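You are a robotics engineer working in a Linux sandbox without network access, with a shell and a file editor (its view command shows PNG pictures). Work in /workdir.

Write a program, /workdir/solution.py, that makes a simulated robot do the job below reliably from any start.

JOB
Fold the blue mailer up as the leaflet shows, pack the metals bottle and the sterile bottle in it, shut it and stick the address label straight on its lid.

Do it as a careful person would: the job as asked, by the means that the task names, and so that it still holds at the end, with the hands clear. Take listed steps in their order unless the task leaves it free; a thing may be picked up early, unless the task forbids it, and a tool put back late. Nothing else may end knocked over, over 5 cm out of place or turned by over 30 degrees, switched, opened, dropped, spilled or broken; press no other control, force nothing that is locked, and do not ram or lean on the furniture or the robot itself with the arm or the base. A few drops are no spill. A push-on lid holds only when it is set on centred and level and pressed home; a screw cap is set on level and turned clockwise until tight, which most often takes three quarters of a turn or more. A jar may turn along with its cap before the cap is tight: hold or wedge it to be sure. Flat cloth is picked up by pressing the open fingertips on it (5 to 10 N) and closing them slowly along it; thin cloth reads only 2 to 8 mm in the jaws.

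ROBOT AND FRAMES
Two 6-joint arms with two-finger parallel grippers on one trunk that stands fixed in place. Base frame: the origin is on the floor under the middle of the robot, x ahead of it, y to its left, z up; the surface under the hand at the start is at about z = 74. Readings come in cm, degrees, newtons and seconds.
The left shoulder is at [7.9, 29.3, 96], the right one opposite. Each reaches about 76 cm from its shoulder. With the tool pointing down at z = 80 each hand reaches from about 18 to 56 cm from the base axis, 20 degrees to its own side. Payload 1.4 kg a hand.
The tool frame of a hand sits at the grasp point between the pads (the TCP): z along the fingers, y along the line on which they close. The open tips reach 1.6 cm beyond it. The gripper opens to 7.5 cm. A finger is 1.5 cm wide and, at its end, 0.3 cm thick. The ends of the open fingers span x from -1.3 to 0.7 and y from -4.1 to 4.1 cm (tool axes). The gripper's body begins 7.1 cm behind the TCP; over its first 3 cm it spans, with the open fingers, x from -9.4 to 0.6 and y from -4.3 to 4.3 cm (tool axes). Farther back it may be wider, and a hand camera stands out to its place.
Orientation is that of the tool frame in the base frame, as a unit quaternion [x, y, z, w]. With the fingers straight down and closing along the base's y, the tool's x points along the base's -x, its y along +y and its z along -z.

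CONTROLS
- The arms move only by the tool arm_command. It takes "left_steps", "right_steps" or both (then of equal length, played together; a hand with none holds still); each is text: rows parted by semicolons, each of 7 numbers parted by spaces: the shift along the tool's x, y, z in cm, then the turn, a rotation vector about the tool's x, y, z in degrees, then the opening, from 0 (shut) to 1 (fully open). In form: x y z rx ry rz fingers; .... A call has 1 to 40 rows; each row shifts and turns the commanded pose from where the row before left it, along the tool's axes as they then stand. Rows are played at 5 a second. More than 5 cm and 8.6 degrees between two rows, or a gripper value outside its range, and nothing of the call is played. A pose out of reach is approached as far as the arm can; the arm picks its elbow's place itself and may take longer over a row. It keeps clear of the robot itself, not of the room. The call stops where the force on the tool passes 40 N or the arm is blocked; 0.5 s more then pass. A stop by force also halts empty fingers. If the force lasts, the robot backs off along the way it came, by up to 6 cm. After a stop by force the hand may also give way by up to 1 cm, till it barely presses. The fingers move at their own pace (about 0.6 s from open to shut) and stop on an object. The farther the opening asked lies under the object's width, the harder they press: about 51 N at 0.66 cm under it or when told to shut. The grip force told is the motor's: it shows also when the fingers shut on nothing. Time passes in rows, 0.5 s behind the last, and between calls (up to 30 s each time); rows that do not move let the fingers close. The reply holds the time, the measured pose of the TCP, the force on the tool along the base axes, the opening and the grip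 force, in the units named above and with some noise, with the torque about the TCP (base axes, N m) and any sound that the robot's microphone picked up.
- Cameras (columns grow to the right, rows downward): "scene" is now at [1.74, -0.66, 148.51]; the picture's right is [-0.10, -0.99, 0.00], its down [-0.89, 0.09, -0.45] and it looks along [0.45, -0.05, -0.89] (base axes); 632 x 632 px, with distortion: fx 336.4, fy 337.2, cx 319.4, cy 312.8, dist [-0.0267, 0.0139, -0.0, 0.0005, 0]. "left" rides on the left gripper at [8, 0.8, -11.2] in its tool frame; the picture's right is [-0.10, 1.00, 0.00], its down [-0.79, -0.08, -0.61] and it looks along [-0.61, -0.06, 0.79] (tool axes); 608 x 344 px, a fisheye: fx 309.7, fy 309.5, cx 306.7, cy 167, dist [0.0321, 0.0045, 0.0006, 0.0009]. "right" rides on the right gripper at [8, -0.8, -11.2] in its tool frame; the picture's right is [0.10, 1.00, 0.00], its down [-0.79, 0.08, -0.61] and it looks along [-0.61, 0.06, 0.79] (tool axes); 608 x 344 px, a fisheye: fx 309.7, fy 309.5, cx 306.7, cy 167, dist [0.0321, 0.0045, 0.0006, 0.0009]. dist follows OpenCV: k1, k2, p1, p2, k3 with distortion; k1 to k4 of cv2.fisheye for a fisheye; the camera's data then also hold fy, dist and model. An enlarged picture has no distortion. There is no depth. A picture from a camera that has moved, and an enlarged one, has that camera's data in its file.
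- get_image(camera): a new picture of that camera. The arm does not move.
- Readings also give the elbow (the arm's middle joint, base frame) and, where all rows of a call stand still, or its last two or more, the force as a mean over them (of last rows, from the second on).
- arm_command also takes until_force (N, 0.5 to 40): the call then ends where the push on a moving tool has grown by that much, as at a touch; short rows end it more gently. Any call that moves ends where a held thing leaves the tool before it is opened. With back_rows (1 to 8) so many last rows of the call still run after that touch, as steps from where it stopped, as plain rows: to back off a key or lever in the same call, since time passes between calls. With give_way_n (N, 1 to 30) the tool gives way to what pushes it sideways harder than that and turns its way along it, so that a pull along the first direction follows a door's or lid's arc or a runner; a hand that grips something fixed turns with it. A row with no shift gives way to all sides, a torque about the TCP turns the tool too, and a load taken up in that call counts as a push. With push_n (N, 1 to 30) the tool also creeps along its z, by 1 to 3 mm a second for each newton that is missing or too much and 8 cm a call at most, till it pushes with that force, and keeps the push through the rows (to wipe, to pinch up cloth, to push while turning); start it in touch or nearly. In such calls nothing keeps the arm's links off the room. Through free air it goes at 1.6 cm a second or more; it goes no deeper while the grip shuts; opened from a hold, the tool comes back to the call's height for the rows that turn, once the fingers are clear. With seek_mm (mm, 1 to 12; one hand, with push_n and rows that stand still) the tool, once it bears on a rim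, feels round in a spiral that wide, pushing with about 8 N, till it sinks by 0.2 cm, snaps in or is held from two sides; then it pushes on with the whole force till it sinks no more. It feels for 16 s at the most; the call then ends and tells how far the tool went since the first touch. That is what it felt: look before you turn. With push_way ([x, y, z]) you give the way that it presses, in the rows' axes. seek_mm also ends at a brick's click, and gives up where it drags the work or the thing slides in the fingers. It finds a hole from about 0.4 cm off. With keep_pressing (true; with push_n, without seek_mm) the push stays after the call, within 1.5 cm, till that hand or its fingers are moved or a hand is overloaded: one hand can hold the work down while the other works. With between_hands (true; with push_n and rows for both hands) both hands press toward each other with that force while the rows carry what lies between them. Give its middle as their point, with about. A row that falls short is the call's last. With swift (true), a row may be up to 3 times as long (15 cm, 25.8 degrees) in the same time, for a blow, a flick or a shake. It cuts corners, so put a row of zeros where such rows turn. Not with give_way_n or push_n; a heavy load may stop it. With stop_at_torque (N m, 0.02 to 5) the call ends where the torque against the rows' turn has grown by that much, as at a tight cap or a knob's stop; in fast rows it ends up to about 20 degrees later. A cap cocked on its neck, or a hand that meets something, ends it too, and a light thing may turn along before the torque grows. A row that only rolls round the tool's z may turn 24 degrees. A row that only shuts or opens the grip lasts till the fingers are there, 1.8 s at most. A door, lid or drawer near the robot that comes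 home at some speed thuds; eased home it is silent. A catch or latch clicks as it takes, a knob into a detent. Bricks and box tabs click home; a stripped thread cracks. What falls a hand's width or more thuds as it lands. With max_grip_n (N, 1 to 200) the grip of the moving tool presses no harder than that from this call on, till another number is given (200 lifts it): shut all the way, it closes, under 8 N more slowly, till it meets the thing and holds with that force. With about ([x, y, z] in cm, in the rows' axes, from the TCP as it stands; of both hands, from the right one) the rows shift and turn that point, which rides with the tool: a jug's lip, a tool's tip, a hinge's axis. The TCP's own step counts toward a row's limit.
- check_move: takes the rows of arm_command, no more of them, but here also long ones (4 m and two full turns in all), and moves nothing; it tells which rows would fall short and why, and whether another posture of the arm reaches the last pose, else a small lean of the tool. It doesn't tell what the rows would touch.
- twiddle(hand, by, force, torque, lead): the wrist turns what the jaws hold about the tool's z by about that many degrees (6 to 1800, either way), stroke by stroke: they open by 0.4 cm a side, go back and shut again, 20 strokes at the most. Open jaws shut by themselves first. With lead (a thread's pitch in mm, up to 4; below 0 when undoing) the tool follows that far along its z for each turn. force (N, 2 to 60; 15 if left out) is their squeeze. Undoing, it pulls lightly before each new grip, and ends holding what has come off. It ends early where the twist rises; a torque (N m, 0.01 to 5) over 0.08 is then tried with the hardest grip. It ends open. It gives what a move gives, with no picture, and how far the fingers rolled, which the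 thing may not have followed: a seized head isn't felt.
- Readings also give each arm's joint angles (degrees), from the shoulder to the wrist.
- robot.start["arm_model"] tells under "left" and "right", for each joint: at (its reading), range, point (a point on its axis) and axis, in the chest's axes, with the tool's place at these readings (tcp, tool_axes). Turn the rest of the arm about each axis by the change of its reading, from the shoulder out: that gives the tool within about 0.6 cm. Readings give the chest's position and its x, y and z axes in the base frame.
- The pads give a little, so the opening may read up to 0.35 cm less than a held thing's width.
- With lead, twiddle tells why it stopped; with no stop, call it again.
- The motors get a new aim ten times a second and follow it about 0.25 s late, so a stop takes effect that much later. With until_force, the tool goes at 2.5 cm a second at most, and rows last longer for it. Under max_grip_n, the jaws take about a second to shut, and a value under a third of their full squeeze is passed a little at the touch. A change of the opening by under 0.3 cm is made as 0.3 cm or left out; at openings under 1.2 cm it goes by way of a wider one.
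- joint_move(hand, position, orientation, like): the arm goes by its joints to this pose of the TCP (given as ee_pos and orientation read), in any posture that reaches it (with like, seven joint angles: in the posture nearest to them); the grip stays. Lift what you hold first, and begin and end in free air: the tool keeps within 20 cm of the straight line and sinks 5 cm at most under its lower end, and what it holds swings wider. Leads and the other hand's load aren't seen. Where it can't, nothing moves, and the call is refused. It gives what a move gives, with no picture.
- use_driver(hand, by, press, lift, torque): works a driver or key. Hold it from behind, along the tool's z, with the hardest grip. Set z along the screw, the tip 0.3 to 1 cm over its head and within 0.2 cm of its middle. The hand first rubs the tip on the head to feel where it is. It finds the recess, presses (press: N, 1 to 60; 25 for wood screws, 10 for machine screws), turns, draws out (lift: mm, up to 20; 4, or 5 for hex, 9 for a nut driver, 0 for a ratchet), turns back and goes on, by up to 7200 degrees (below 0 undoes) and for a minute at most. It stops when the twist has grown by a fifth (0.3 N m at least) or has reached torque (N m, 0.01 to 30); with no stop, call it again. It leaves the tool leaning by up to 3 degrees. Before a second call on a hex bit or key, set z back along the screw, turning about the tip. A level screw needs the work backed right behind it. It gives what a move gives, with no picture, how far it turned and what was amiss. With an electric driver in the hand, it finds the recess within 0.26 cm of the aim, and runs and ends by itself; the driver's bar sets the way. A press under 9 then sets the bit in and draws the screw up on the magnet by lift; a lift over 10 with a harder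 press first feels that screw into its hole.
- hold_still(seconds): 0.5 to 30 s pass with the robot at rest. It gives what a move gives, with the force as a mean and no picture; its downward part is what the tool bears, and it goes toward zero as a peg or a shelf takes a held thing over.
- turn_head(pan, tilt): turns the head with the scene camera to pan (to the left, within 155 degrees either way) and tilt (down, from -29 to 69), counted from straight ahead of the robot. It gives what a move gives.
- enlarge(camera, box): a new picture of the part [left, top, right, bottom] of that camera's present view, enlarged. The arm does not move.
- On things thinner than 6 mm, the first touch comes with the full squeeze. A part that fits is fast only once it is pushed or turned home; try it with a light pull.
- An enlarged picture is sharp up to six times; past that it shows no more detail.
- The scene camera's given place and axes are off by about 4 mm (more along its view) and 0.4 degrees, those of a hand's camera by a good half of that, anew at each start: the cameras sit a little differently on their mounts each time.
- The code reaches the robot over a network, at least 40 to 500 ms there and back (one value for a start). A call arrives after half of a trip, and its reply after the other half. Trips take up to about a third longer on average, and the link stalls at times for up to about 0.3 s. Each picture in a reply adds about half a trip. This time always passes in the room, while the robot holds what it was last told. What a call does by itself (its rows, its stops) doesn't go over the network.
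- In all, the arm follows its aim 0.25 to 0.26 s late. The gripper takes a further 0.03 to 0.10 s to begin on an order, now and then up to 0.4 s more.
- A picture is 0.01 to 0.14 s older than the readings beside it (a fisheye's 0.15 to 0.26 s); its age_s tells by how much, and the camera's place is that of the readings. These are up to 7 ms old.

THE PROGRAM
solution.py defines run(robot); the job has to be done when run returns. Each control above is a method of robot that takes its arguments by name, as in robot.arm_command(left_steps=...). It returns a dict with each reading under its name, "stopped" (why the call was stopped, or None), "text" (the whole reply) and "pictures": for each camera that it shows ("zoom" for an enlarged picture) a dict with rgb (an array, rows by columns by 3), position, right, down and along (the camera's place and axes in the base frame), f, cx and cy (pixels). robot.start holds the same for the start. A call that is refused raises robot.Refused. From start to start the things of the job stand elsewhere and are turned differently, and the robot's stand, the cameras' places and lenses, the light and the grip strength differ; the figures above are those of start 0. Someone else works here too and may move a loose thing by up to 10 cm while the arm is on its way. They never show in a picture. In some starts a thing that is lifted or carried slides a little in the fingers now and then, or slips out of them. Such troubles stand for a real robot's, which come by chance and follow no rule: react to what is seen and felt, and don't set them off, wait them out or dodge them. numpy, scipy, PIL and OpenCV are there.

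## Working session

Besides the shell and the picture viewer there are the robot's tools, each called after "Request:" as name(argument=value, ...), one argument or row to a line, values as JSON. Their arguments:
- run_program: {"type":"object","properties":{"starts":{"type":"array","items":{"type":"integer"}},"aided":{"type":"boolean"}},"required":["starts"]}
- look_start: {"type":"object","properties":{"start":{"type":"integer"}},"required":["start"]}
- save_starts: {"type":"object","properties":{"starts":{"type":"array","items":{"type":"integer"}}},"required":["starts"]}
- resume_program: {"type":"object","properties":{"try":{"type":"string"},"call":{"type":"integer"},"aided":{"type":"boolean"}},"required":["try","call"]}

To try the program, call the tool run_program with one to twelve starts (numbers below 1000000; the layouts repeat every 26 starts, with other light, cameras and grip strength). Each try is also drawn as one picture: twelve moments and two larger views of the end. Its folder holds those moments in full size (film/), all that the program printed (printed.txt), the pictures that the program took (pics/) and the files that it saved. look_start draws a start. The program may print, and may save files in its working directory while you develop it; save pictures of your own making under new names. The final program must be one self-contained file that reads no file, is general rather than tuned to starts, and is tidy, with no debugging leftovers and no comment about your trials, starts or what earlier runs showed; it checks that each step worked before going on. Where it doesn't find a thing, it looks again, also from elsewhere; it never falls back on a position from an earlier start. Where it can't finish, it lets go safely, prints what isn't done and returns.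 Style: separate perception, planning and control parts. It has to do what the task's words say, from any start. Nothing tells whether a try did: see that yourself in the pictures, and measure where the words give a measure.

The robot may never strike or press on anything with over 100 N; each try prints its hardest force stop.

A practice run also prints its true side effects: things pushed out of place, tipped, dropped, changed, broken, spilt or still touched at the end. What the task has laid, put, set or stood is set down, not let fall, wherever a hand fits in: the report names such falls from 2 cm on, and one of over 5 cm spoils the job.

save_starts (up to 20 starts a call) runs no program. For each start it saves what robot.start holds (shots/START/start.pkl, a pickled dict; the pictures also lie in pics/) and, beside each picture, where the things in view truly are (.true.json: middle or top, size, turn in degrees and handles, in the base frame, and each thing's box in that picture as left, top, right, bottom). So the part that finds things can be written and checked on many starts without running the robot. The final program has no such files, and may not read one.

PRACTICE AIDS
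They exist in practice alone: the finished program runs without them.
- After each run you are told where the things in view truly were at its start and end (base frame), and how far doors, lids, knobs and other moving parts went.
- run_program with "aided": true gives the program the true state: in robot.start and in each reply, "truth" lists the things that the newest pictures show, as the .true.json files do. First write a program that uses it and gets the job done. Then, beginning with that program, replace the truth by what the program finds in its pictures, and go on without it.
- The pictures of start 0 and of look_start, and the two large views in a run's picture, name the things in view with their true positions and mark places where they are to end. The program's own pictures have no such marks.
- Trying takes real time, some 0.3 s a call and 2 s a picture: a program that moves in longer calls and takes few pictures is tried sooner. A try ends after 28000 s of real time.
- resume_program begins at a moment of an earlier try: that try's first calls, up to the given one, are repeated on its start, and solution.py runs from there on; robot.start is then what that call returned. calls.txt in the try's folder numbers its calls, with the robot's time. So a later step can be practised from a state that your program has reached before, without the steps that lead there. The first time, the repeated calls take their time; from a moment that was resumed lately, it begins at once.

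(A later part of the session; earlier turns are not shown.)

```bash
cd /workdir; cat p/30_planning.py
```

```text
# ======================================================================================================
# Planning
# ======================================================================================================

def standoff(axes, normal):
    """How far the middle of shut fingertips is from a plane that their corner touches."""
    return 0.6 * abs(axes[:, 0] @ normal) + 0.22 * abs(axes[:, 1] @ normal)


def rest_aim(hand):
    """A place beside and above the work where a hand waits."""
    return Mailer(39, 0, -90).aim((SIDE[hand] * 26, -6, 17), attitude(hand, 20, 10, 30))


def park_aim(hand):
    """A place where a hand hides nothing on the table from the head camera."""
    return Mailer(25, 0, -90).aim((SIDE[hand] * 40, 0, 24), attitude(hand), JAW)


def sighting_aims(mailer, hand):
    """Places over the blank, with attitudes like those of the work, from which the hand camera sees its outline."""
    keys = [(12, -5, 8, 40, 30, 35), (5, -6, 7, 28, 24, 88), (3, -1, 8, 10, 0, 90), (8, 4, 9, 0, -5, 15), (-6, 0, 8, 10, 28, 0),
            (4, 0, 7, 0, 30, -10), (10, 0, 7, 62, 20, 0), (8, 9, 8, 55, -8, 0), (10, 5, 8, 45, 40, -45), (4, 4, 13, 60, 0, -80)]
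    return [mailer.aim((SIDE[hand] * u, v, w), attitude(hand, *lean), JAW) for u, v, w, *lean in keys]


def pin_aim(mailer, hand, u, v, gap, lean, heading=0.0):
    """Two fingertips standing on a flat panel; u is counted toward the hand's own side."""
    axes = rot(Z, -SIDE[hand] * heading) @ attitude(hand, lean, 0, 90)
    return mailer.aim((SIDE[hand] * u, v, CARD + standoff(axes, Z)), axes, gap)


def rest_after(angle):
    """The angle to which a crease springs back after it was bent so far."""
    return max(0.0, 0.55 * angle - 3.7)


SHUT_FINGERS = np.array([(x, side * (0.22 + 0.177 * depth), -depth) for depth in np.arange(0, 3.01, 0.05)
                         for x in (0.6, -0.6 - 0.93 * depth) for side in (-1, 1)])


def behind_panel(state, name, spot, axes):
    """Where shut fingertips are, level with a flat spot of a panel, when the fingers touch it from outside."""
    _, _, away, outline = PANELS[name]
    turn = state.frame(name)[0]
    points = SHUT_FINGERS @ axes.T @ turn
    under = points[:, :2] @ away <= max(0.1, *(np.array(outline) - spot) @ away)
    return state.on(name, *spot, -CARD / 2 - points[under, 2].max())


def sweep(mailer, hand, name, keys, back_to=None):
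    """Aims for shut fingers that push a panel round its crease, and aims that let it come back gently.

    Each key holds the panel's angle, the flat place (u, v) that is touched, and the tool's attitude; u is
    counted toward the hand's own side.
    """
    keys = np.array(keys, float)
    _, crease, away, _ = PANELS[name]

    def aim(angle, strain, binding=0.0):
        u, v, *lean = [np.interp(angle, keys[:, 0], column) for column in keys[:, 1:].T]
        state, axes, spot = mailer.folded({name: angle}), attitude(hand, *lean), np.array([SIDE[hand] * u, v])
        place = behind_panel(state, name, spot, axes)
        place[2] = max(place[2], standoff(axes, Z) + 0.35)
        torque = crease_stiffness(name) * max(0, strain) + binding * (name in ('front', 'back'))
        force = torque / ((spot - crease) @ away)
        return mailer.aim(place, axes, 0, force * state.normal(name))

    first, last = keys[[0, -1], 0]
    rest = max(rest_after(last), mailer.angles[name])
    forth = [aim(a, min(a - mailer.angles[name], a - rest_after(a)), np.interp(a, (126, 148), (0, 18)))
             for a in np.r_[np.arange(first, last - 2, 6), last]]
    back = [aim(a, 0.7 * (a - rest)) for a in np.arange(last - 6, (rest - 8 if back_to is None else back_to), -6)]
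    return forth, back


def crease_stiffness(name):
    """N cm for each degree; it goes with the crease's length."""
    _, crease, away, outline = PANELS[name]
    points = np.array(outline)
    on_crease = points[np.abs((points - crease) @ away) < 0.05]
    return 0.013 * np.ptp(on_crease @ (away[1], away[0]))


class Prising:
    """Lifts the edge of a flat flap: one finger stands just behind its crease, the other takes the edge up."""

    def __init__(self, mailer, hand, flap, behind=1.4):
        side = SIDE[hand]
        self.mailer = mailer
        crease, self.outward, self.width, self.upright = {
            'front': ((side * 2.8, -5.3, 0), -Y, 5.0, attitude(hand, 10, 0, 90)),
            'back': ((side * 11.0, 5.3, 0), Y, 4.8, attitude(hand, 0, 0, 90)),
            'back ear': ((side * 9.35, 7.3, 0), side * X, 4.95, attitude(hand, 0, 20, 0)),
            'wing': ((side * 8.76, 16.6, 0), side * X, 4.19, attitude(hand, 0, 40, 0)),
            'inner': ((side * 14.58, 0.3, 0), side * X, 5.39, attitude(hand, 0, 29, 0)),
        }[flap]
        self.foot = crease - behind * self.outward + Z * (CARD + standoff(self.upright, Z))
        self.span = self.width + behind

    def aim(self, tilt, spread=0.0, height=0.0, press=0.0, gap=None, load=0.5):
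        """Spread is the room between the edge and the outer finger; load is that finger's share of the press."""
        lift, span = rot(np.cross(self.outward, Z), tilt), self.span + spread
        aim = self.mailer.aim(self.foot + height * Z + lift @ self.outward * span / 2, lift @ self.upright,
                              span if gap is None else gap, -press * Z)
        aim.twist = np.cross(self.mailer.axes @ lift @ self.outward * span * (load - 0.5), aim.push)
        return aim


HAND_CORNERS = np.array([(x, y, z) for x in (-9.4, 0.6) for y in (-4.5, 4.5) for z in (-8.7, -12)] + [(8, 0, -12.8)])


def room(chain, aim):
    """By how many degrees the arm keeps from its limits at an aim; below zero if it would meet the robot's body."""
    corners = aim.tip + HAND_CORNERS @ aim.axes.T
    if ((corners[:, 0] < 21) & (corners[:, 2] < 89)).any():
        return -1.0
    return chain.closed_form(aim.tcp, aim.axes)[1]


LEANS = sorted([(pitch, 0, 0) for pitch in range(-24, 49, 2)]
               + [lean for lean in itertools.product((-16, -8, 0, 8, 16, 24), (-12, -6, 0, 6, 12), (-10, -5, 0, 5, 10)) if any(lean[1:])],
               key=lambda lean: np.linalg.norm(np.multiply(lean, (1, 1.3, 1.3))))


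def within_reach(chain, aim, spare=5.0):
    """The aim, leaned about the fingertips as little as keeps the arm from its limits."""
    pitch = unit(np.cross(aim.tip - chain.points[0], Z))
    about = np.column_stack([pitch, np.cross(Z, pitch), Z])
    for lean in LEANS:
        leaned = Aim(aim.tip, turn_of(about @ lean) @ aim.axes, aim.gap, aim.push, aim.twist)
        if room(chain, leaned) >= spare:
            return leaned
    raise Trouble(f'{aim.tip.round()} is out of reach')


def swing(chain, start, end):
    """Aims along a straight line on which the tool turns as it would in a move by the joints."""
    a, b = (chain.closed_form(aim.tcp, aim.axes)[0] for aim in (start, end))
    count = int(max(np.abs(b - a)[3:].max() / 15, np.linalg.norm(end.tip - start.tip) / 3.4)) + 1
    straight = np.abs(b - a)[3:].max() < 50
    between = [start.toward(end, part) if straight else
               Aim(start.tip + part * (end.tip - start.tip), chain.pose(a + part * (b - a))[1], start.toward(end, part).gap)
               for part in np.arange(1, count) / count]
    return between + [end]


def arm_balls(chain, aim, hand):
    """Balls (x, y, z, radius) that cover the forearm, the wrist, the gripper's motor and its camera."""
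    _, _, joints, axes = chain.links(chain.closed_form(aim.tcp, aim.axes)[0])
    camera = np.array([8, -0.8 * SIDE[hand], -12.8])
    on_tool = [(-4.4, 0, -14, 3.6), (-4.4, 0, -16.6, 3.6), (-4.4, 0, -19, 3.6), (*camera, 2.1), (5, 0, -13.9, 1), (2, 0, -15, 1)]
    balls = [(*(aim.tip + aim.axes @ ball[:3]), ball[3]) for ball in np.array(on_tool)]
    wrist = np.array(balls[1][:3])
    out = axes[4] * np.sign(np.cross(axes[4], wrist - joints[3]) @ np.cross(Z, wrist - joints[0]))
    balls += [(*(wrist + out * length), 3.4) for length in (2.7, 5.5)]
    balls += [(*(wrist + part * (joints[3] - wrist)), 3.6) for part in (0.33, 0.67, 1)]
    return np.array(balls + [(*(joints[3] + part * (joints[2] - joints[3])), 4) for part in np.arange(1, 9) / 8])


def gripper_points(aim):
    outline = [(x, y * (4.5 if depth > 8 else aim.gap / 2 + 0.25 * depth), -depth)
               for depth in (0, 3, 6, 8.7, 12) for y in (-1, 1) for x in np.linspace(0.6, max(-9.4, -0.6 - 0.93 * depth), 3)]
    return aim.tip + np.array(outline) @ aim.axes.T


class Surroundings:
    """What one arm has to keep clear of: the table, the mailer, the other arm and further things."""

    def __init__(self, chain, hand, mailer, other_chain, other_aim, things=()):
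        self.chain, self.hand, self.mailer = chain, hand, mailer
        points = np.vstack([mailer.cloud(), gripper_points(other_aim)])
        self.balls = np.vstack([np.c_[points, np.zeros(len(points))], arm_balls(other_chain, other_aim, OTHER[hand]) + (0, 0, 0, 2),
                                *things])

    def clearance(self, aim):
        if room(self.chain, aim) < 0:
            return -5.0
        points, radii = self.balls[:, :3], self.balls[:, 3]
        x, y, z = ((points - aim.tip) @ aim.axes).T
        half_width = np.minimum(4.5, aim.gap / 2 + np.maximum(0.22 - 0.177 * z, -0.41 - 0.387 * z) + 4.5 * (z < -8.7))
        gripper = np.max([x - 0.6, (0.93 * z - 0.6 - x) * 0.73, -9.4 - x, abs(y) - half_width, z, -12 - z], 0)
        balls = arm_balls(self.chain, aim, self.hand)
        return min((gripper - radii).min(), (cdist(balls[:, :3], points) - radii - balls[:, 3:]).min(),
                   (balls[:, 2] - balls[:, 3]).min() - TABLE, gripper_points(aim)[:, 2].min() - TABLE)

    def route(self, start, end, wanted=2.5):
        """Aims for a short way from start to end that keeps clear; near its ends it only has to gain room."""
        side, chain = SIDE[self.hand], self.chain
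        shifts = np.array([(0, 0, 0), (0, 0, 6), (0, -5, 6), (7, 0, 4), (7, -5, 8), (0, -8, 11), (0, 0, 14), (13, -5, 12),
                           (13, 3, 6), (6, -8, 18)]) * (side, 1, 1) @ rot(Z, -90).T
        limits = [(aim.tip, min(wanted, self.clearance(aim)) - 0.3) for aim in (start, end)]

        def lack(aims):
            worst = 0.0
            for aim in aims:
                need = min(wanted, *(least + 0.2 * np.linalg.norm(aim.tip - tip) for tip, least in limits))
                worst = max(worst, need - self.clearance(aim))
            return worst

        def stations(aim):
            found = []
            for shift in [*shifts, -8 * aim.axes[:, 2]]:
                try:
                    station = within_reach(chain, aim.but(shift))
                except Trouble:
                    continue
                found.append((station, lack(swing(chain, aim, station)), np.linalg.norm(shift)))
            return found

        pairs = sorted(itertools.product(stations(start), stations(end)),
                       key=lambda pair: 30 * max(pair[0][1], pair[1][1]) + pair[0][2] + pair[1][2]
                       + np.linalg.norm(pair[0][0].tip - pair[1][0].tip))
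        best = (np.inf, None)
        for (a, lack_a, _), (b, lack_b, _) in pairs:
            if max(lack_a, lack_b) < best[0]:
                middle = swing(chain, a, b)
                worst = max(lack_a, lack_b, lack(middle))
                if worst < best[0]:
                    best = (worst, [a, *middle, end])
                if worst <= 0:
                    break
        return best[1], best[0]


def dragging(aims, press):
    """Aims for two fingertips that press on card and drag it along, with the force that this takes."""
    friction, dragged = 0.3 * press, []
    for before, aim in zip(aims, aims[1:]):
        shift, turn = aim.tip - before.tip, np.radians(rotvec_of(aim.axes @ before.axes.T)) * JAW / 2
        size = max(0.3, np.linalg.norm(np.r_[shift, turn]))
        dragged.append(Aim(aim.tip, aim.axes, aim.gap, friction * shift / size - press * Z, friction * turn / size * JAW / 2))
    return dragged


def straight_path(start, end, turn):
    """Poses of the blank on a straight slide in which it turns about its middle."""
    middle = np.array([0, 5.0, 0])
    a, b = start.world(middle), end.world(middle)
    count = int(max(np.linalg.norm(b - a) / 2, abs(turn) / 8)) + 1
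    path = []
    for part in np.linspace(0, 1, count + 1):
        yaw = start.yaw + part * turn
        path.append(start.moved(*(a + part * (b - a) - rot(Z, yaw) @ middle)[:2], yaw))
    return path


def sliding_stroke(chains, path, edge):
    """The hand and aims with which two fingertips, pressed on the blank, take it farthest along a path."""
    spots = [(0, 5), (0, 0), (0, 10), (-5, 3), (5, 3), (0, -4), (0, 15), (-10, 0), (10, 0), (0, 20), (-15, 0), (15, 0)]
    best = (0, None, None)
    for lean, (u, v), hand, heading in itertools.product((0, 15, 30), spots, HANDS, range(0, 360, 30)):
        axes = rot(Z, heading) @ attitude(hand, 0, lean)
        aims, least, roll = [], 90.0, None
        for pose in path:
            aim = pose.aim((u, v, CARD + standoff(axes, Z)), axes, JAW)
            spare = room(chains[hand], aim)
            if spare < 10 or aim.tip[0] - abs(aim.axes[0, 1]) * JAW / 2 < edge + 1:
                break
            last, roll = roll, chains[hand].closed_form(aim.tcp, aim.axes)[0][5]
            if last is not None and abs(roll - last) > 60:
                break
            aims.append(aim)
            least = min(least, spare)
        worth = len(aims) + min(least, 25) / 50 - np.hypot(u, v - 5) / 40 - lean / 150
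        if len(aims) > 1 and worth > best[0]:
            best = (worth, hand, aims)
        if best[0] > len(path) + 0.3:
            break
    return best[1:]


def across(hand, inward, forward=28.0):
    """Tool axes with the jaws' faces parallel to the side creases, leaning back from the lid."""
    return rot(Y, SIDE[hand] * inward) @ attitude(hand, 0, forward)


def base_pin(mailer, hand):
    """Two fingertips standing on the base between the raised walls."""
    axes = across(hand, 0)
    return mailer.aim((SIDE[hand] * 4.6, -0.8, CARD + standoff(axes, Z)), axes, 5.5)


def by_finger(mailer, place, axes, gap, toward, push=(0, 0, 0)):
    """An aim that puts one of the two fingertips, the one that lies farther along toward, at a place."""
    spread = axes[:, 1] * np.sign(axes[:, 1] @ toward)
    return mailer.aim(place - spread * gap / 2, axes, gap, push)


class SideWall:
    """Rolls one side wall over its ears.

    The hand of that side curls the wall up, pinches it double to break its inner crease, and then keeps it upright
    with one finger behind it and one on top. The other hand pinches the inner wall home, and the finger on top
    presses the tabs into their slots.
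    """

    def __init__(self, mailer, hand):
        self.mailer, self.hand, self.side = mailer, hand, SIDE[hand]

    def curl(self):
        side, name, aims = self.side, self.hand + ' inner', []
        keys = np.array([(6, 0, 4.7, 50), (25, 6, 4.5, 50), (50, 22, 4.2, 50), (96, 56, 3.6, 46)])
        for total in np.arange(6, 97, 6):
            outer, reach, inward = [np.interp(total, keys[:, 0], column) for column in keys[:, 1:].T]
            top = max(0, total - outer - 15) * 0.35
            state = self.mailer.folded({self.hand + ' outer': outer, self.hand + ' top': top, name: total - outer - top})
            axes = across(self.hand, inward, 25)
            place = behind_panel(state, name, np.array([side * (15.06 + reach), 0.5]), axes)
            place[2] = max(place[2], standoff(axes, Z) + 0.35)
            aims.append(self.mailer.aim(place, axes, 0, total / 200 * state.normal(name)))
        return aims

    def astride(self, out, v, w, lean, gap, inward=0.0, down=0.0):
        """The own hand's outer fingertip is so far out from the upright wall, and its other one farther in."""
        axes = across(self.hand, lean, np.interp(lean, (0, 68), (28, 22)))
        return by_finger(self.mailer, (self.side * (9.75 + out), v, w), axes, gap, self.side * X,
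                         (-self.side * inward, 0, -down))

    def double(self):
        keys = [(7.85, 0.5, 2.8, 46, 7.5), (4.05, 0, 2.9, 50, 7.5, 1), (1.15, -0.5, 3.1, 52, 6, 1.5), (0, -1, 2.9, 47, 5.1, 2.5),
                (0, -1, 2.8, 34, 4.4, 2.5), (0, -1.5, 2.7, 22, 3.4, 1), (0.2, -1.5, 2.5, 13, 2), (0.4, -1.5, 2.4, 10, 0.85)]
        return [self.astride(*key) for key in keys]

    def mount(self):
        keys = [(0.2, -1.5, 2.5, 13, 2), (0, -1, 2.7, 22, 3.6, 1), (0, 0.5, 2.7, 45, 4.4, 2.5), (0, 1.7, 2.6, 68, 3.6, 3.5),
                (0, 1.7, 1.9, 68, 3.6, 4, 3), (0, 1.7, 1.8, 68, 3.6, 3, 7)]
        return [self.astride(*key) for key in keys]

    def pinch(self):
        """Aims for the other hand, whose inner finger leads the inner wall down."""
        axes = across(OTHER[self.hand], 7)
        keys = [(6, 7, 4.8), (6, 4.9, 4.8), (6.3, 3.7, 4.4), (6.9, 2.9, 3.6), (8, 2.4, 2.1), (9, 2.2, 1.0)]
        return [by_finger(self.mailer, (self.side * u, -2.4, w), axes, gap, -self.side * X) for u, w, gap in keys]


EAR_KEYS = {
    'back ear': [(-38, 13.4, 7.2, 50, 10, 0), (0, 13, 7.2, 50, 5, 0), (35, 13, 7.2, 50, 5, -15),
                 (70, 13, 7.2, 50, 20, -30), (105, 13, 7.2, 50, 40, -45), (146, 13, 7.2, 42, 50, -60)],
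    'front ear': [(-50, 13, -7.4, 20, 25, 50), (0, 13, -7.4, 25, 30, 45), (35, 13, -7.4, 32, 32, 45),
                  (70, 13, -7.4, 40, 30, 35), (105, 13, -7.4, 45, 22, 40), (146, 13, -7.4, 50, 10, 55)],
}


def keys_in_reach(chain, mailer, hand, name, keys):
    """The keys of a sweep, each with the least change of lean that keeps the arm from its limits."""
    changes = sorted(itertools.product((0, -8, 8, -16), range(-10, 31, 5), (0, -15, 15)),
                     key=lambda change: np.linalg.norm(np.multiply(change, (1, 1, 0.6))))
    fitted = []
    for angle, u, v, *lean in keys:
        place = mailer.folded({name: angle}).on(name, SIDE[hand] * u, v)
        change = max(changes, key=lambda c: min(10, room(chain, mailer.aim(place, attitude(hand, *np.add(lean, c))))))
        fitted.append((angle, u, v, *np.add(lean, change)))
    return fitted


TUCK_KEYS = [(-30, 3.5, 23.7, 55, -10, 0), (40, 3.5, 23.7, 55, -10, 0), (80, 3.5, 23.5, 52, -5, 0), (110, 3.5, 23.2, 48, 5, 0)]


def astride_lid(mailer, hand, out, before, gap, heading=0.0, push=(0, 0, 0)):
    """Jaws that come from the side; the front fingertip is so far out from the wing's crease and before the lid."""
    lean = mailer.angles['back'] + mailer.angles['lid'] - 90
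    place = mailer.on('lid', SIDE[hand] * (8.76 + out), 14.7, before)
    axes = rot(X, lean) @ rot(Z, SIDE[hand] * heading) @ attitude(hand, np.interp(out, (-1, 2), (72, 62)), 0, 90)
    return by_finger(mailer, place, axes, gap, -Y, push)


def wing_wrap(mailer, hand):
    """Aims on which the front finger takes a wing round its crease till the jaws could pinch it to the lid."""
    aims = [astride_lid(mailer, hand, 2.7, -behind, 5.5) for behind in (3.4, 2.7, 2, 1.4, 0.7)]
    for angle in range(0, 141, 14):
        normal = mailer.folded({hand + ' wing': angle}).normal(hand + ' wing')
        force = crease_stiffness(hand + ' wing') * (angle - rest_after(angle)) / 2.7
        gap = np.interp(angle, (100, 140), (5.5, 2.6))
        aims.append(astride_lid(mailer, hand, 2.7 * cos(angle), 2.7 * sin(angle), gap, 0, force * normal))
    return aims


def backstop(mailer, hand):
    """Open jaws flat against the back wall, with the lower fingertip standing on the table."""
    return by_finger(mailer, (SIDE[hand] * 3.5, 6.0, 0.25), attitude(hand, 60), 5, -Z)


class Shutting:
    """One finger leads the tuck flap in behind the front wall; the other follows on the lid and presses it home."""

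    ALONG = 4.3
    LEAN = 30

    def __init__(self, mailer, hand):
        self.mailer, self.hand, self.u = mailer, hand, -SIDE[hand] * self.ALONG

    def _state(self, lid, tuck):
        return self.mailer.folded({'lid': lid + 90 - self.mailer.angles['back'], 'tuck': tuck})

    def _axes(self, tilt):
        return attitude(self.hand, self.LEAN, tilt, 90)

    def leading(self):
        first = self.mailer.angles['tuck']
        keys = np.array([(self.mailer.angles['lid'] - 8, first), (25, first), (42, first + 4), (51, 80), (56, 96), (61, 110),
                         (65, 114), (70, 112)])
        aims = []
        for step in np.linspace(0, 7, 22):
            lid, tuck = (np.interp(step, range(8), column) for column in keys.T)
            state = self._state(lid, tuck)
            front, rear = state.on('tuck', self.u, 23.4, -0.25), state.on('lid', self.u, 18.0, -0.5)
            axes = self._axes(max(np.interp(lid, (0, 50), (20, -5)), angle_about(X, Y, rear - front)))
            push = (crease_stiffness('tuck') * (tuck - first) / 2.8 * 0.8 * state.normal('tuck')
                    + max(0, lid) / 80 * state.normal('lid'))
            aims.append(by_finger(self.mailer, front, axes, np.linalg.norm(rear - front), -Y, push))
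        return aims

    def pressing(self):
        keys = [(70, 30, 3.6, 1.5), (71, 22, 5.2, 1), (76, 15, 5.5, 1.5), (83, 10, 5.5, 2), (90, 8, 5.5, 3), (91, 8, 5.5, 8)]
        return [by_finger(self.mailer, self._state(lid, 90).on('lid', self.u, 18.0, -0.4), self._axes(tilt), gap, Y, -force * Z)
                for lid, tilt, gap, force in keys]


class LabelGrip:
    """A pinch on the label's free end by its faces.

    The jaws lie in a plane through that end, which rises toward the hand by the pitch and is twisted about the
    label's length. In this plane the fingers are turned by the heading.
    """

    DEPTH = 1.4

    def __init__(self, heading, pitch, twist=0.0):
        self.pitch = pitch
        self.along = rot(X, -pitch) @ Y
        self.axes = rot(X, -pitch) @ rot(Y, twist) @ rot(Z, heading) @ np.column_stack([X, -Z, Y])

    def at(self, frame, place, gap=0.0):
        """The aim that has the lower fingertip at a place; the frame's v runs along the label from its free end."""
        return by_finger(frame, np.asarray(place, float) - 0.15 * self.along, self.axes, gap, -Z)

    def taking(self, label):
        under = np.array([0, -4, FEEDER_TOP]) + self.DEPTH * self.along
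        held = np.array([0, -1.65, FEEDER_TOP]) - (2.35 - self.DEPTH) * self.along
        return [self.at(label, under - (0, 3, 0.1), 3.6), self.at(label, under - (0, 0.1, 0.1), 3.6),
                self.at(label, (under + held) / 2 + (0, 0, 0.1), 1.7), self.at(label, held)]

    def peeling(self, label):
        return [self.at(label, (0, self.DEPTH - 4 + 0.45 * rise, FEEDER_TOP + rise)) for rise in (1, 6, 9)]

    def laying(self, mailer):
        """Aims that set the label's far edge on the lid and then lower the held end."""
        edge, free = np.array([LABEL_PLACE, 4, LID_TOP]), 8 - self.DEPTH
        touch = edge - free * self.along
        down = [edge - free * rot(X, -slope) @ Y + (0, 0.005 * (self.pitch - slope), 0) for slope in np.linspace(self.pitch, 5, 5)[1:]]
        return [self.at(mailer, place) for place in [touch + 4 * Z, touch + 0.6 * Z, touch, *down]]


FEEDER_TOP = 7.5
LID_TOP = 5.1
LABEL_PLACE = 2.0


def on_label(mailer, hand, v):
    """Shut fingertips on the middle line of the label's place."""
    axes = attitude(hand, 22, 0, 90)
    return mailer.aim((LABEL_PLACE, v, LID_TOP + standoff(axes, Z)), axes, 0)
```

```bash
cd /workdir; cat p/40_control.py; cat dev.py
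```

```text
# ======================================================================================================
# Control
# ======================================================================================================

class Stopped(Trouble):
    """The robot stopped a move; the hands that moved no longer press."""


class Arm:
    """One arm: where it truly is, where it is aimed, and the commands that take it there.

    The joints are soft and stick, so each is commanded beyond its goal by its dead band, in the way that it
    moves, and further by the angle that makes the wanted push. The dead band grows with the joint's load.
    """

    STIFFNESS = np.array([80, 80, 80, 10, 10, 10.0])
    BAND_PER_LOAD = np.array([.12, .12, .12, .5, .8, .8])
    TRIM_LIMIT = np.array([1.2, 1.5, 1.5, 5, 5, 3])

    def __init__(self, start, hand):
        self.hand, self.chain, self.errors = hand, Chain(start, hand), Errors()
        self.bands = {1: np.array([.45, .1, .12, .5, .65, .75]), -1: -np.array([.45, .48, .4, .7, .88, .82])}
        self.lessons = {1: np.ones(6), -1: np.ones(6)}
        self.sense, self.travel, self.band, self.trim, self.torque = np.zeros((5, 6))
        self.read(start)
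        self.command, self.goal, self.sent = self.q.copy(), self.q.copy(), self.reading
        self.aim = self.actual.but(gap=min(JAW, self.gap))

    def read(self, reply):
        def value(name):
            return reply[f'{self.hand}_{name}']

        self.reading = np.array(value('ee_pos')), Rotation.from_quat(value('orientation')).as_matrix()
        self.q = self.chain.solve(*self.reading, np.array(value('joint angles'))[Chain.USED])[0]
        self.gap, self.grip, self.force = value('opening'), value('finger_force'), np.array(value('wrist_force'))

    def slack(self, q, sense):
        return self.errors.slack(self.chain.load(q) - self.torque, sense)

    @property
    def actual(self):
        p, r = self.chain.pose(self.q + self.slack(self.q, self.sense))
        return Aim(p + TIP * r[:, 2] + self.errors.base, r, self.gap)

    def believe(self, errors):
        self.errors = errors
        self.aim = self.actual.but(gap=self.aim.gap)
        self.goal = self.q.copy()

    def commands(self, way):
        """The pose to command for each aim of a way."""
        poses, turned_at = [], self.goal if self.trim.any() else self.q
        self.travel = np.zeros(6)
        for aim in way:
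            _, axes, jac = self.chain.jacobian(self.goal)
            self.torque = jac.T @ np.r_[aim.push, aim.twist + np.cross(TIP * axes[:, 2], aim.push)] / 100
            slack = self.slack(self.goal, self.sense / 2)
            self.goal = self.chain.solve(aim.tcp - self.errors.base, aim.axes, self.goal + slack)[0] - slack
            step = self.goal - turned_at
            moves = np.abs(step) > 0.06
            sense = np.where(moves, np.sign(step), self.sense)
            self.travel = self.travel * (sense == self.sense) + np.abs(step) * moves
            self.sense, turned_at = sense, np.where(moves, self.goal, turned_at)
            self.band = (self.bands[1] * (sense > 0) + self.bands[-1] * (sense < 0)
                         + sense * self.BAND_PER_LOAD * np.abs(self.chain.load(self.goal) - self.torque))
            command = (self.goal + self.band - self.errors.backlash * sense / 2 + self.trim
                       + np.degrees(self.torque / self.STIFFNESS))
            self.command = np.clip(command, self.chain.limits[:, 0] + 0.3, self.chain.limits[:, 1] - 0.3)
            poses.append((*self.chain.pose(self.command), aim.gap))
        self.aim = way[-1]
        return poses

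    def learn_bands(self, q_before):
        """After a move through free air, the lag of each joint that moved is its dead band."""
        moved = (self.travel > 0.8) & (np.abs(self.q - q_before) > 0.5)
        for sense, band in self.bands.items():
            taught = moved & (self.sense == sense)
            self.lessons[sense] = np.minimum(self.lessons[sense] + taught, 8)
            band += np.clip(self.command - self.q - self.band, -0.6, 0.6) * taught / self.lessons[sense]

    def take_up_lag(self, gain=0.8):
        """Adds what the joints lag behind their goal to the commands that follow."""
        lag = self.goal - self.errors.backlash * self.sense / 2 - self.q
        self.trim = np.clip(self.trim + gain * lag, -self.TRIM_LIMIT, self.TRIM_LIMIT)

    def lost_track(self):
        return np.abs(self.command - self.q - self.band).max() > 3.0

    def way(self, aims, speed, turn, rows):
        """One aim a row from the present aim through the given ones, easing out at the end."""
        way, last = [self.aim], self.aim
        for aim in aims:
            aim = within_reach(self.chain, aim.with_gap(last.gap) if aim.gap is None else aim)
            count = rows or int(np.ceil(max(np.linalg.norm(aim.tcp - last.tcp) / speed,
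                                            np.linalg.norm(rotvec_of(last.axes.T @ aim.axes)) / turn,
                                            np.linalg.norm(aim.push - last.push) / 4, 1) - 1e-6))
            way += [last.toward(aim, (i + 1) / count) for i in range(count)]
            last = aim
        before = Aim(way[-2].tip, way[-2].axes, last.gap, last.push, last.twist)
        size = max(np.linalg.norm(last.tcp - before.tcp) / 0.35, np.linalg.norm(rotvec_of(before.axes.T @ last.axes)))
        parts = (.5, .8, .93) if size > 3 else (.6, .88) if size > 1.5 else ()
        return way[1:-1] + [before.toward(last, part) for part in parts] + [last]


class Body:
    """The robot's two arms and cameras."""

    FULL_GRIP = 200

    def __init__(self, robot):
        self.robot = robot
        self.arms = {hand: Arm(robot.start, hand) for hand in HANDS}
        self.reply = robot.start
        self.head_error = np.zeros(6)
        self.head_picture = None

    def call(self, control, **arguments):
        self.reply = getattr(self.robot, control)(**arguments)
        if 'left_ee_pos' in self.reply:
            for arm in self.arms.values():
                arm.read(self.reply)
        return self.reply

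    def turn_head(self, pan, tilt):
        self.call('turn_head', pan=pan, tilt=tilt)
        return self.overview()

    def overview(self):
        self.head_picture = self.call('get_image', camera='scene')['pictures']['scene']
        return View(self.head_picture, self.head_error)

    def zoom(self, centre, half):
        """An enlarged picture of the head camera that shows so many cm to each side of a point."""
        whole = View(self.head_picture, self.head_error)
        size = np.array(whole.rgb.shape[1::-1])
        side = min(size.min(), int(2 * half * whole.focal[0] / ((centre - whole.pose[0]) @ whole.pose[1][:, 2])))
        corner = np.clip(whole.project(centre) - side / 2, 0, size - side).astype(int)
        reply = self.call('enlarge', camera='scene', box=[*corner.tolist(), *(corner + side).tolist()])
        return View(reply['pictures']['zoom'], self.head_error)

    def hand_view(self, hand):
        self.call('hold_still', seconds=0.5)
        return View(self.call('get_image', camera=hand)['pictures'][hand])

    def heard(self, sound):
        """How often the sound was heard during the last call."""
        return sum(line.count(sound) for line in self.reply['text'].splitlines() if line.startswith('heard'))

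    def move(self, aims, speed=2.0, turn=5.0, rows=None, grip=FULL_GRIP, free=False, trimmed=False):
        """Takes each hand through its aims; speed and turn are per row."""
        before = {hand: self.arms[hand].q.copy() for hand in aims}
        for hand in aims:
            self.arms[hand].trim *= trimmed
        poses = {hand: self.arms[hand].commands(self.arms[hand].way(way if isinstance(way, list) else [way],
                                                                    speed, turn, rows))
                 for hand, way in aims.items()}
        self._play(self._in_step(poses), grip)
        if free:
            for hand in aims:
                arm = self.arms[hand]
                if arm.lost_track():
                    self.reset(hand)
                else:
                    arm.learn_bands(before[hand])

    def follow(self, hand, aims, lead=2, **options):
        """Takes a hand along aims against a load, never aiming far ahead of where it has got to.

        Gives the number of the aim that was reached.
        """
        arm, reached, aimed = self.arms[hand], 0, -1
        tips = np.array([aim.tip for aim in aims])
        for _ in range(len(aims) // lead + 6):
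            aimed, first = min(max(aimed, reached + lead), len(aims) - 1), aimed + 1
            self.move({hand: aims[min(first, aimed):aimed + 1]}, trimmed=True, **options)
            reached = int(np.linalg.norm(tips - arm.actual.tip, axis=1).argmin())
            self.watch(hand, aimed, reached)
            if reached == len(aims) - 1:
                break
            if reached > aimed:
                arm.trim /= 2
            else:
                arm.take_up_lag()
        return reached

    def reset(self, hand):
        """Commands the arm's present pose outright, so that the robot's aim is known again."""
        arm = self.arms[hand]
        pose = arm.reading
        try:
            self.call('joint_move', hand=hand, position=pose[0].tolist(),
                      orientation=Rotation.from_matrix(pose[1]).as_quat().tolist())
        except self.robot.Refused:
            pose = arm.chain.pose(arm.q + arm.band)
        arm.sent, arm.command = pose, arm.chain.solve(*pose, arm.q)[0]
        arm.believe(arm.errors)

    def _in_step(self, poses):
        """The hands' poses as lists of equal length, with steps that are too long divided."""
        rows, last = {hand: [] for hand in poses}, {hand: self.arms[hand].sent for hand in poses}
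        for i in range(max(map(len, poses.values()))):
            goal = {hand: way[min(i, len(way) - 1)] for hand, way in poses.items()}
            turn = {hand: rotvec_of(last[hand][1].T @ goal[hand][1]) for hand in poses}
            count = 1 + int(max(max(np.linalg.norm(goal[hand][0] - last[hand][0]) / 4.8,
                                    np.linalg.norm(turn[hand]) / 8.3) for hand in poses))
            for hand in poses:
                (p, r), (end, _, gap) = last[hand][:2], goal[hand]
                rows[hand] += [(p + (end - p) * k / count, r @ turn_of(turn[hand] * k / count), gap)
                               for k in range(1, count + 1)]
            last = goal
        return rows

    def _play(self, rows, grip):
        for first in range(0, max(map(len, rows.values())), 40):
            steps = {}
            for hand, way in rows.items():
                arm, text = self.arms[hand], []
                for p, r, gap in way[first:first + 40]:
                    at, axes = arm.sent
                    numbers = [*axes.T @ (p - at), *rotvec_of(axes.T @ r), np.clip(gap / JAW, 0, 1)]
                    text.append(' '.join(f'{number:.4f}' for number in numbers))
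                    arm.sent = p, r
                steps[hand + '_steps'] = ';'.join(text)
            stopped = self.call('arm_command', max_grip_n=grip, **steps)['stopped']
            if stopped:
                pushes = {hand: arm.aim.push for hand, arm in self.arms.items() if hand not in rows}
                for arm in self.arms.values():
                    arm.sent, arm.command = arm.reading, arm.q.copy()
                    arm.believe(arm.errors)
                for hand, push in pushes.items():
                    if push.any():
                        self.move({hand: self.arms[hand].aim.but(push=push)})
                raise Stopped(stopped)


# ---- dev harness ----
np.set_printoptions(precision=2, suppress=True, linewidth=170)
CAL={(20, 'left'): [0.049, -0.164, 0.856, 3.987, 0.327, 1.537, 0.0, 0.123, 0.195, 0.55, 0.769, 0.0, -0.161, -0.111, 0.017, -0.058, -0.026, -0.068, 0.139, 0.061, -0.032, -0.033, -0.211, -0.032, 1.984, 0.177, -0.288], (20, 'right'): [0.238, -0.906, 0.843, -1.847, 1.358, 1.761, -0.0, 0.12, 0.192, 0.399, 0.836, 0.0, -0.151, -0.079, -0.02, -0.051, -0.039, -0.076, 0.154, 0.201, -0.061, -0.196, -0.009, -0.053, -0.749, 0.021, -0.284], (13, 'left'): [-0.264, -0.039, 0.633, 0.039, 1.301, 2.408, 0.0, 0.129, 0.201, 0.545, 0.768, 0.0, -0.148, -0.092, -0.018, -0.052, -0.028, -0.08, -0.149, 0.017, 0.089, 0.007, -0.339, -0.033, 0.07, -0.126, -0.193], (13, 'right'): [-0.509, -0.483, 1.525, -2.913, -2.028, 3.896, -0.0, 0.128, 0.198, 0.51, 0.778, 0.0, -0.164, -0.08, -0.034, -0.048, -0.017, -0.082, 0.169, -0.003, -0.05, -0.001, 0.123, 0.036, -0.656, -0.7, 0.067]}
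NAMES={'front wall':'front','back wall':'back','lid':'lid','tuck flap':'tuck'}
for _h in HANDS: NAMES|={_h+' front ear':_h+' front ear',_h+' back ear':_h+' back ear',_h+' outer wall':_h+' outer',_h+' wall top':_h+' top',_h+' inner wall':_h+' inner',_h+' lid wing':_h+' wing'}
import re
class DevBody(Body):
    chk=False
    def __init__(s,robot):
        Body.__init__(s,robot); s.truth={}; s.n=0; s.note(robot.start)
    def note(s,r):
        for t in r.get('truth',[]): t['n']=s.n; s.truth[t['name'].replace('blue mailer ','')]=t
        T=s.truth
        if T.get('blue mailer',{}).get('n')!=s.n and all(T.get(k,{}).get('n')==s.n and T[k]['now']>80 for k in ('left wall top','right wall top')):
            l,r=(np.array(T[k]['centre']) for k in ('left wall top','right wall top')); T['blue mailer']=dict(centre=((l+r)/2).round(1).tolist(),yaw=round(np.degrees(np.arctan2(*(r-l)[1::-1]))),tilt=0,n=s.n)
    def call(s,c,**a):
        if c=='arm_command' and s.chk:
            t=s.robot.check_move(**{k:v for k,v in a.items() if k.endswith('steps')})['text']; s.n+=1
            if 'fall short' in t: print('SHORT',s.n,re.sub(r'row [\d, ]+ \(','(',t)[:150])
        r=Body.call(s,c,**a); s.n+=1; s.note(r)
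        if r.get('stopped'): print('STOP',s.n,r['stopped'][:150])
        if 'click' in r.get('text','') or 'thud' in r.get('text',''): print('SOUND',s.n,[l for l in r['text'].split('\n') if 'click' in l or 'thud' in l][0][:100])
        return r
    def reset(s,h):
        a=s.arms[h]; print('RESET',s.n,h,(a.command-a.q-a.band).round(1)); Body.reset(s,h)
    def true(s):
        m=s.truth['blue mailer']
        return Mailer(*m['centre'][:2],m['yaw'],{NAMES[k]:t['now'] for k,t in s.truth.items() if k in NAMES})
    def say(s,tag,*only):
        m=s.truth['blue mailer']; ab=lambda k:''.join(w[0] for w in k.split()).upper() if ' ' in k else k
        print(tag,'#%d'%s.n,m['centre'],m['yaw'],m['tilt'],' '.join('%s=%.0f%s'%(ab(NAMES[k]),t['now'],'' if t['n']==s.n else '?') for k,t in sorted(s.truth.items()) if k in NAMES and abs(t['now'])>1.5 and (not only or any(o in NAMES[k] for o in only))))
    only=(); every=1; wn=0; ref=None
    def watch(s,hand,aimed,reached):
        s.wn+=1
        if s.wn%s.every: return
        a=s.arms[hand]; m=s.true(); o=s.arms[OTHER[hand]]
        t='%d/%d e%s F%s'%(reached,aimed,((a.actual.tip-a.aim.tip)@m.axes).round(1),a.force.round(0))
        if s.ref is not None: t+=' pin%s%.0f'%((o.actual.tip-s.ref.tip)[:2].round(1),rotvec_of(o.actual.axes@s.ref.axes.T)[2])
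        s.say(t,*s.only)

import pickle,json,time
class DevJob(Job):
    on=(); quiet=False; data=[]
    def look(s,ranges=None,tag=''):
        g=s.mailer; t0=time.process_time(); v,ov=Job.look(s,ranges); b=s.body; T=b.true(); m=s.mailer
        stale={NAMES[k] for k,t in b.truth.items() if k in NAMES and t['n']!=b.n}
        pickle.dump(dict(pic=b.reply['pictures']['zoom'],he=b.head_error,guess=(*g.origin[:2],g.yaw,g.angles),ranges=ranges,true=(*T.origin[:2],T.yaw,T.angles),stale=stale),open('look%03d.pkl'%b.n,'wb'))
        ab=lambda k:''.join(w[0] for w in k.split()).upper() if ' ' in k else k
        print('%s#%d (%.1f %.1f %.0f)d%s%+.0f ov%.2f'%(tag,b.n,*m.origin[:2],wrap(m.yaw),(m.origin-T.origin)[:2].round(1),wrap(m.yaw-T.yaw),ov),' '.join('%s=%.0f%s%s'%(ab(k),T.angles[k],'?'*(k in stale),'(%.0f)'%m.angles[k] if abs(m.angles[k]-T.angles[k])>4 else '') for k in PANELS if abs(m.angles[k]-T.angles[k])>4 or (k in (ranges or {}) and abs(T.angles[k])>1.5)))
        s.save(); return v,ov
    def save(s):
        b=s.body; m=s.mailer
        json.dump(dict(E={h:a.errors.values.tolist() for h,a in b.arms.items()},bands={h:[a.bands[1].tolist(),a.bands[-1].tolist()] for h,a in b.arms.items()},he=b.head_error.tolist(),m=[*m.origin[:2],m.yaw,m.angles],x=s.extra()),open('state%03d.json'%b.n,'w'))
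    def extra(s): return {}
    def load(s,S):
        b=s.body; b.head_error=np.array(S['he']); s.mailer=Mailer(*S['m'])
        for h,a in b.arms.items(): a.believe(Errors(S['E'][h])); a.bands={1:np.array(S['bands'][h][0]),-1:np.array(S['bands'][h][1])}
    def note(s,t):
        m=s.mailer; b=s.body; b.say(t+''.join(' %s%s%.1f F%s'%(h[0].upper(),m.local(a.actual.tip).round(1),a.gap,(a.force@m.axes).round(0)) for h,a in b.arms.items() if a.actual.tip[2]<89.5),*s.on)
def resume(robot,start=20,S=None):
    b=DevBody(robot); j=DevJob(b)
    if S: j.load(S)
    else:
        for h in HANDS: b.arms[h].believe(Errors(CAL[start,h]))
        b.head_error=np.array([.16,.03,-.16,.01,.2,-.07])
    for h in HANDS: Body.reset(b,h)
    b.turn_head(0,62)
    if not S: j.mailer=b.true()
    return b,j
def near(chain,hand,aim,m,other=None,deep=2.5):
    res=[]; balls=arm_balls(chain,aim,hand); gap=aim.gap or 0
    sets=[(k,m.placed(k,P),0) for k,P in SCATTER.items()]
    if other: ob=arm_balls(other[0],other[1],OTHER[hand]); sets+=[('other',gripper_points(other[1].with_gap(other[1].gap or 0)),0),('otherarm',ob[:,:3],ob[:,3])]
    for k,P,r in sets:
        x,y,z=((P-aim.tip)@aim.axes).T; d=-z; y=abs(y); t=np.maximum(.22+.177*d,.75+.387*(d-3))
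        f=np.max([x-.6,(-.6-.93*d-x)*.73,-9.4-x,gap/2-y,(y-gap/2-t)*.95,deep-d,d-8.7],0)-r; f=np.where(d>deep,f,9)
        b=np.max([x-.6,-9.4-x,y-4.5,8.7-d,d-12],0)-r; D=cdist(balls[:,:3],P)-r-balls[:,3:]
        res+=[(f.min(),'finger/'+k),(b.min(),'body/'+k),(D.min(),('cam' if D.min(1).argmin() in(3,4,5) else 'arm')+'/'+k)]
    G=gripper_points(aim.with_gap(gap))[6:]; res+=[(G[:,2].min()-TABLE,'table'),((balls[:,2]-balls[:,3]).min()-TABLE,'arm/table')]
    r=min(res); return '%.1f %s j%.0f'%(r[0],r[1].replace('left ','L').replace('right ','R'),room(chain,aim))
def check(b,**ways):
    args={}
    for h,way in ways.items():
        p,R=b.arms[h].sent; rows=[]
        for aim in way:
            c=aim.tcp-b.arms[h].errors.base; a=b.arms[h]; q=a.chain.closed_form(c,aim.axes)[0]; c,A=a.chain.pose(q-a.slack(q,0))
            rows.append(' '.join('%.3f'%x for x in [*(R.T@(c-p)),*rotvec_of(R.T@A),(aim.gap or 0)/7.5])); p,R=c,A
        args[h+'_steps']=';'.join(rows)
    t=b.robot.check_move(**args)['text']
    return re.sub(r'\s+',' ',t)[:130] if 'fall short' in t else 'ok'
def gap2(b,L,R):
    A=arm_balls(b.arms['left'].chain,L,'left'); B=arm_balls(b.arms['right'].chain,R,'right'); A=np.vstack([A,np.c_[gripper_points(L),np.zeros(30)]]); B=np.vstack([B,np.c_[gripper_points(R),np.zeros(30)]])
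    D=cdist(A[:,:3],B[:,:3])-A[:,3:]-B[:,3]; return '%.1f%s g%.1f'%(D[:19,:19].min(),tuple(map(int,np.unravel_index(D[:19,:19].argmin(),(19,19)))),D.min())
```

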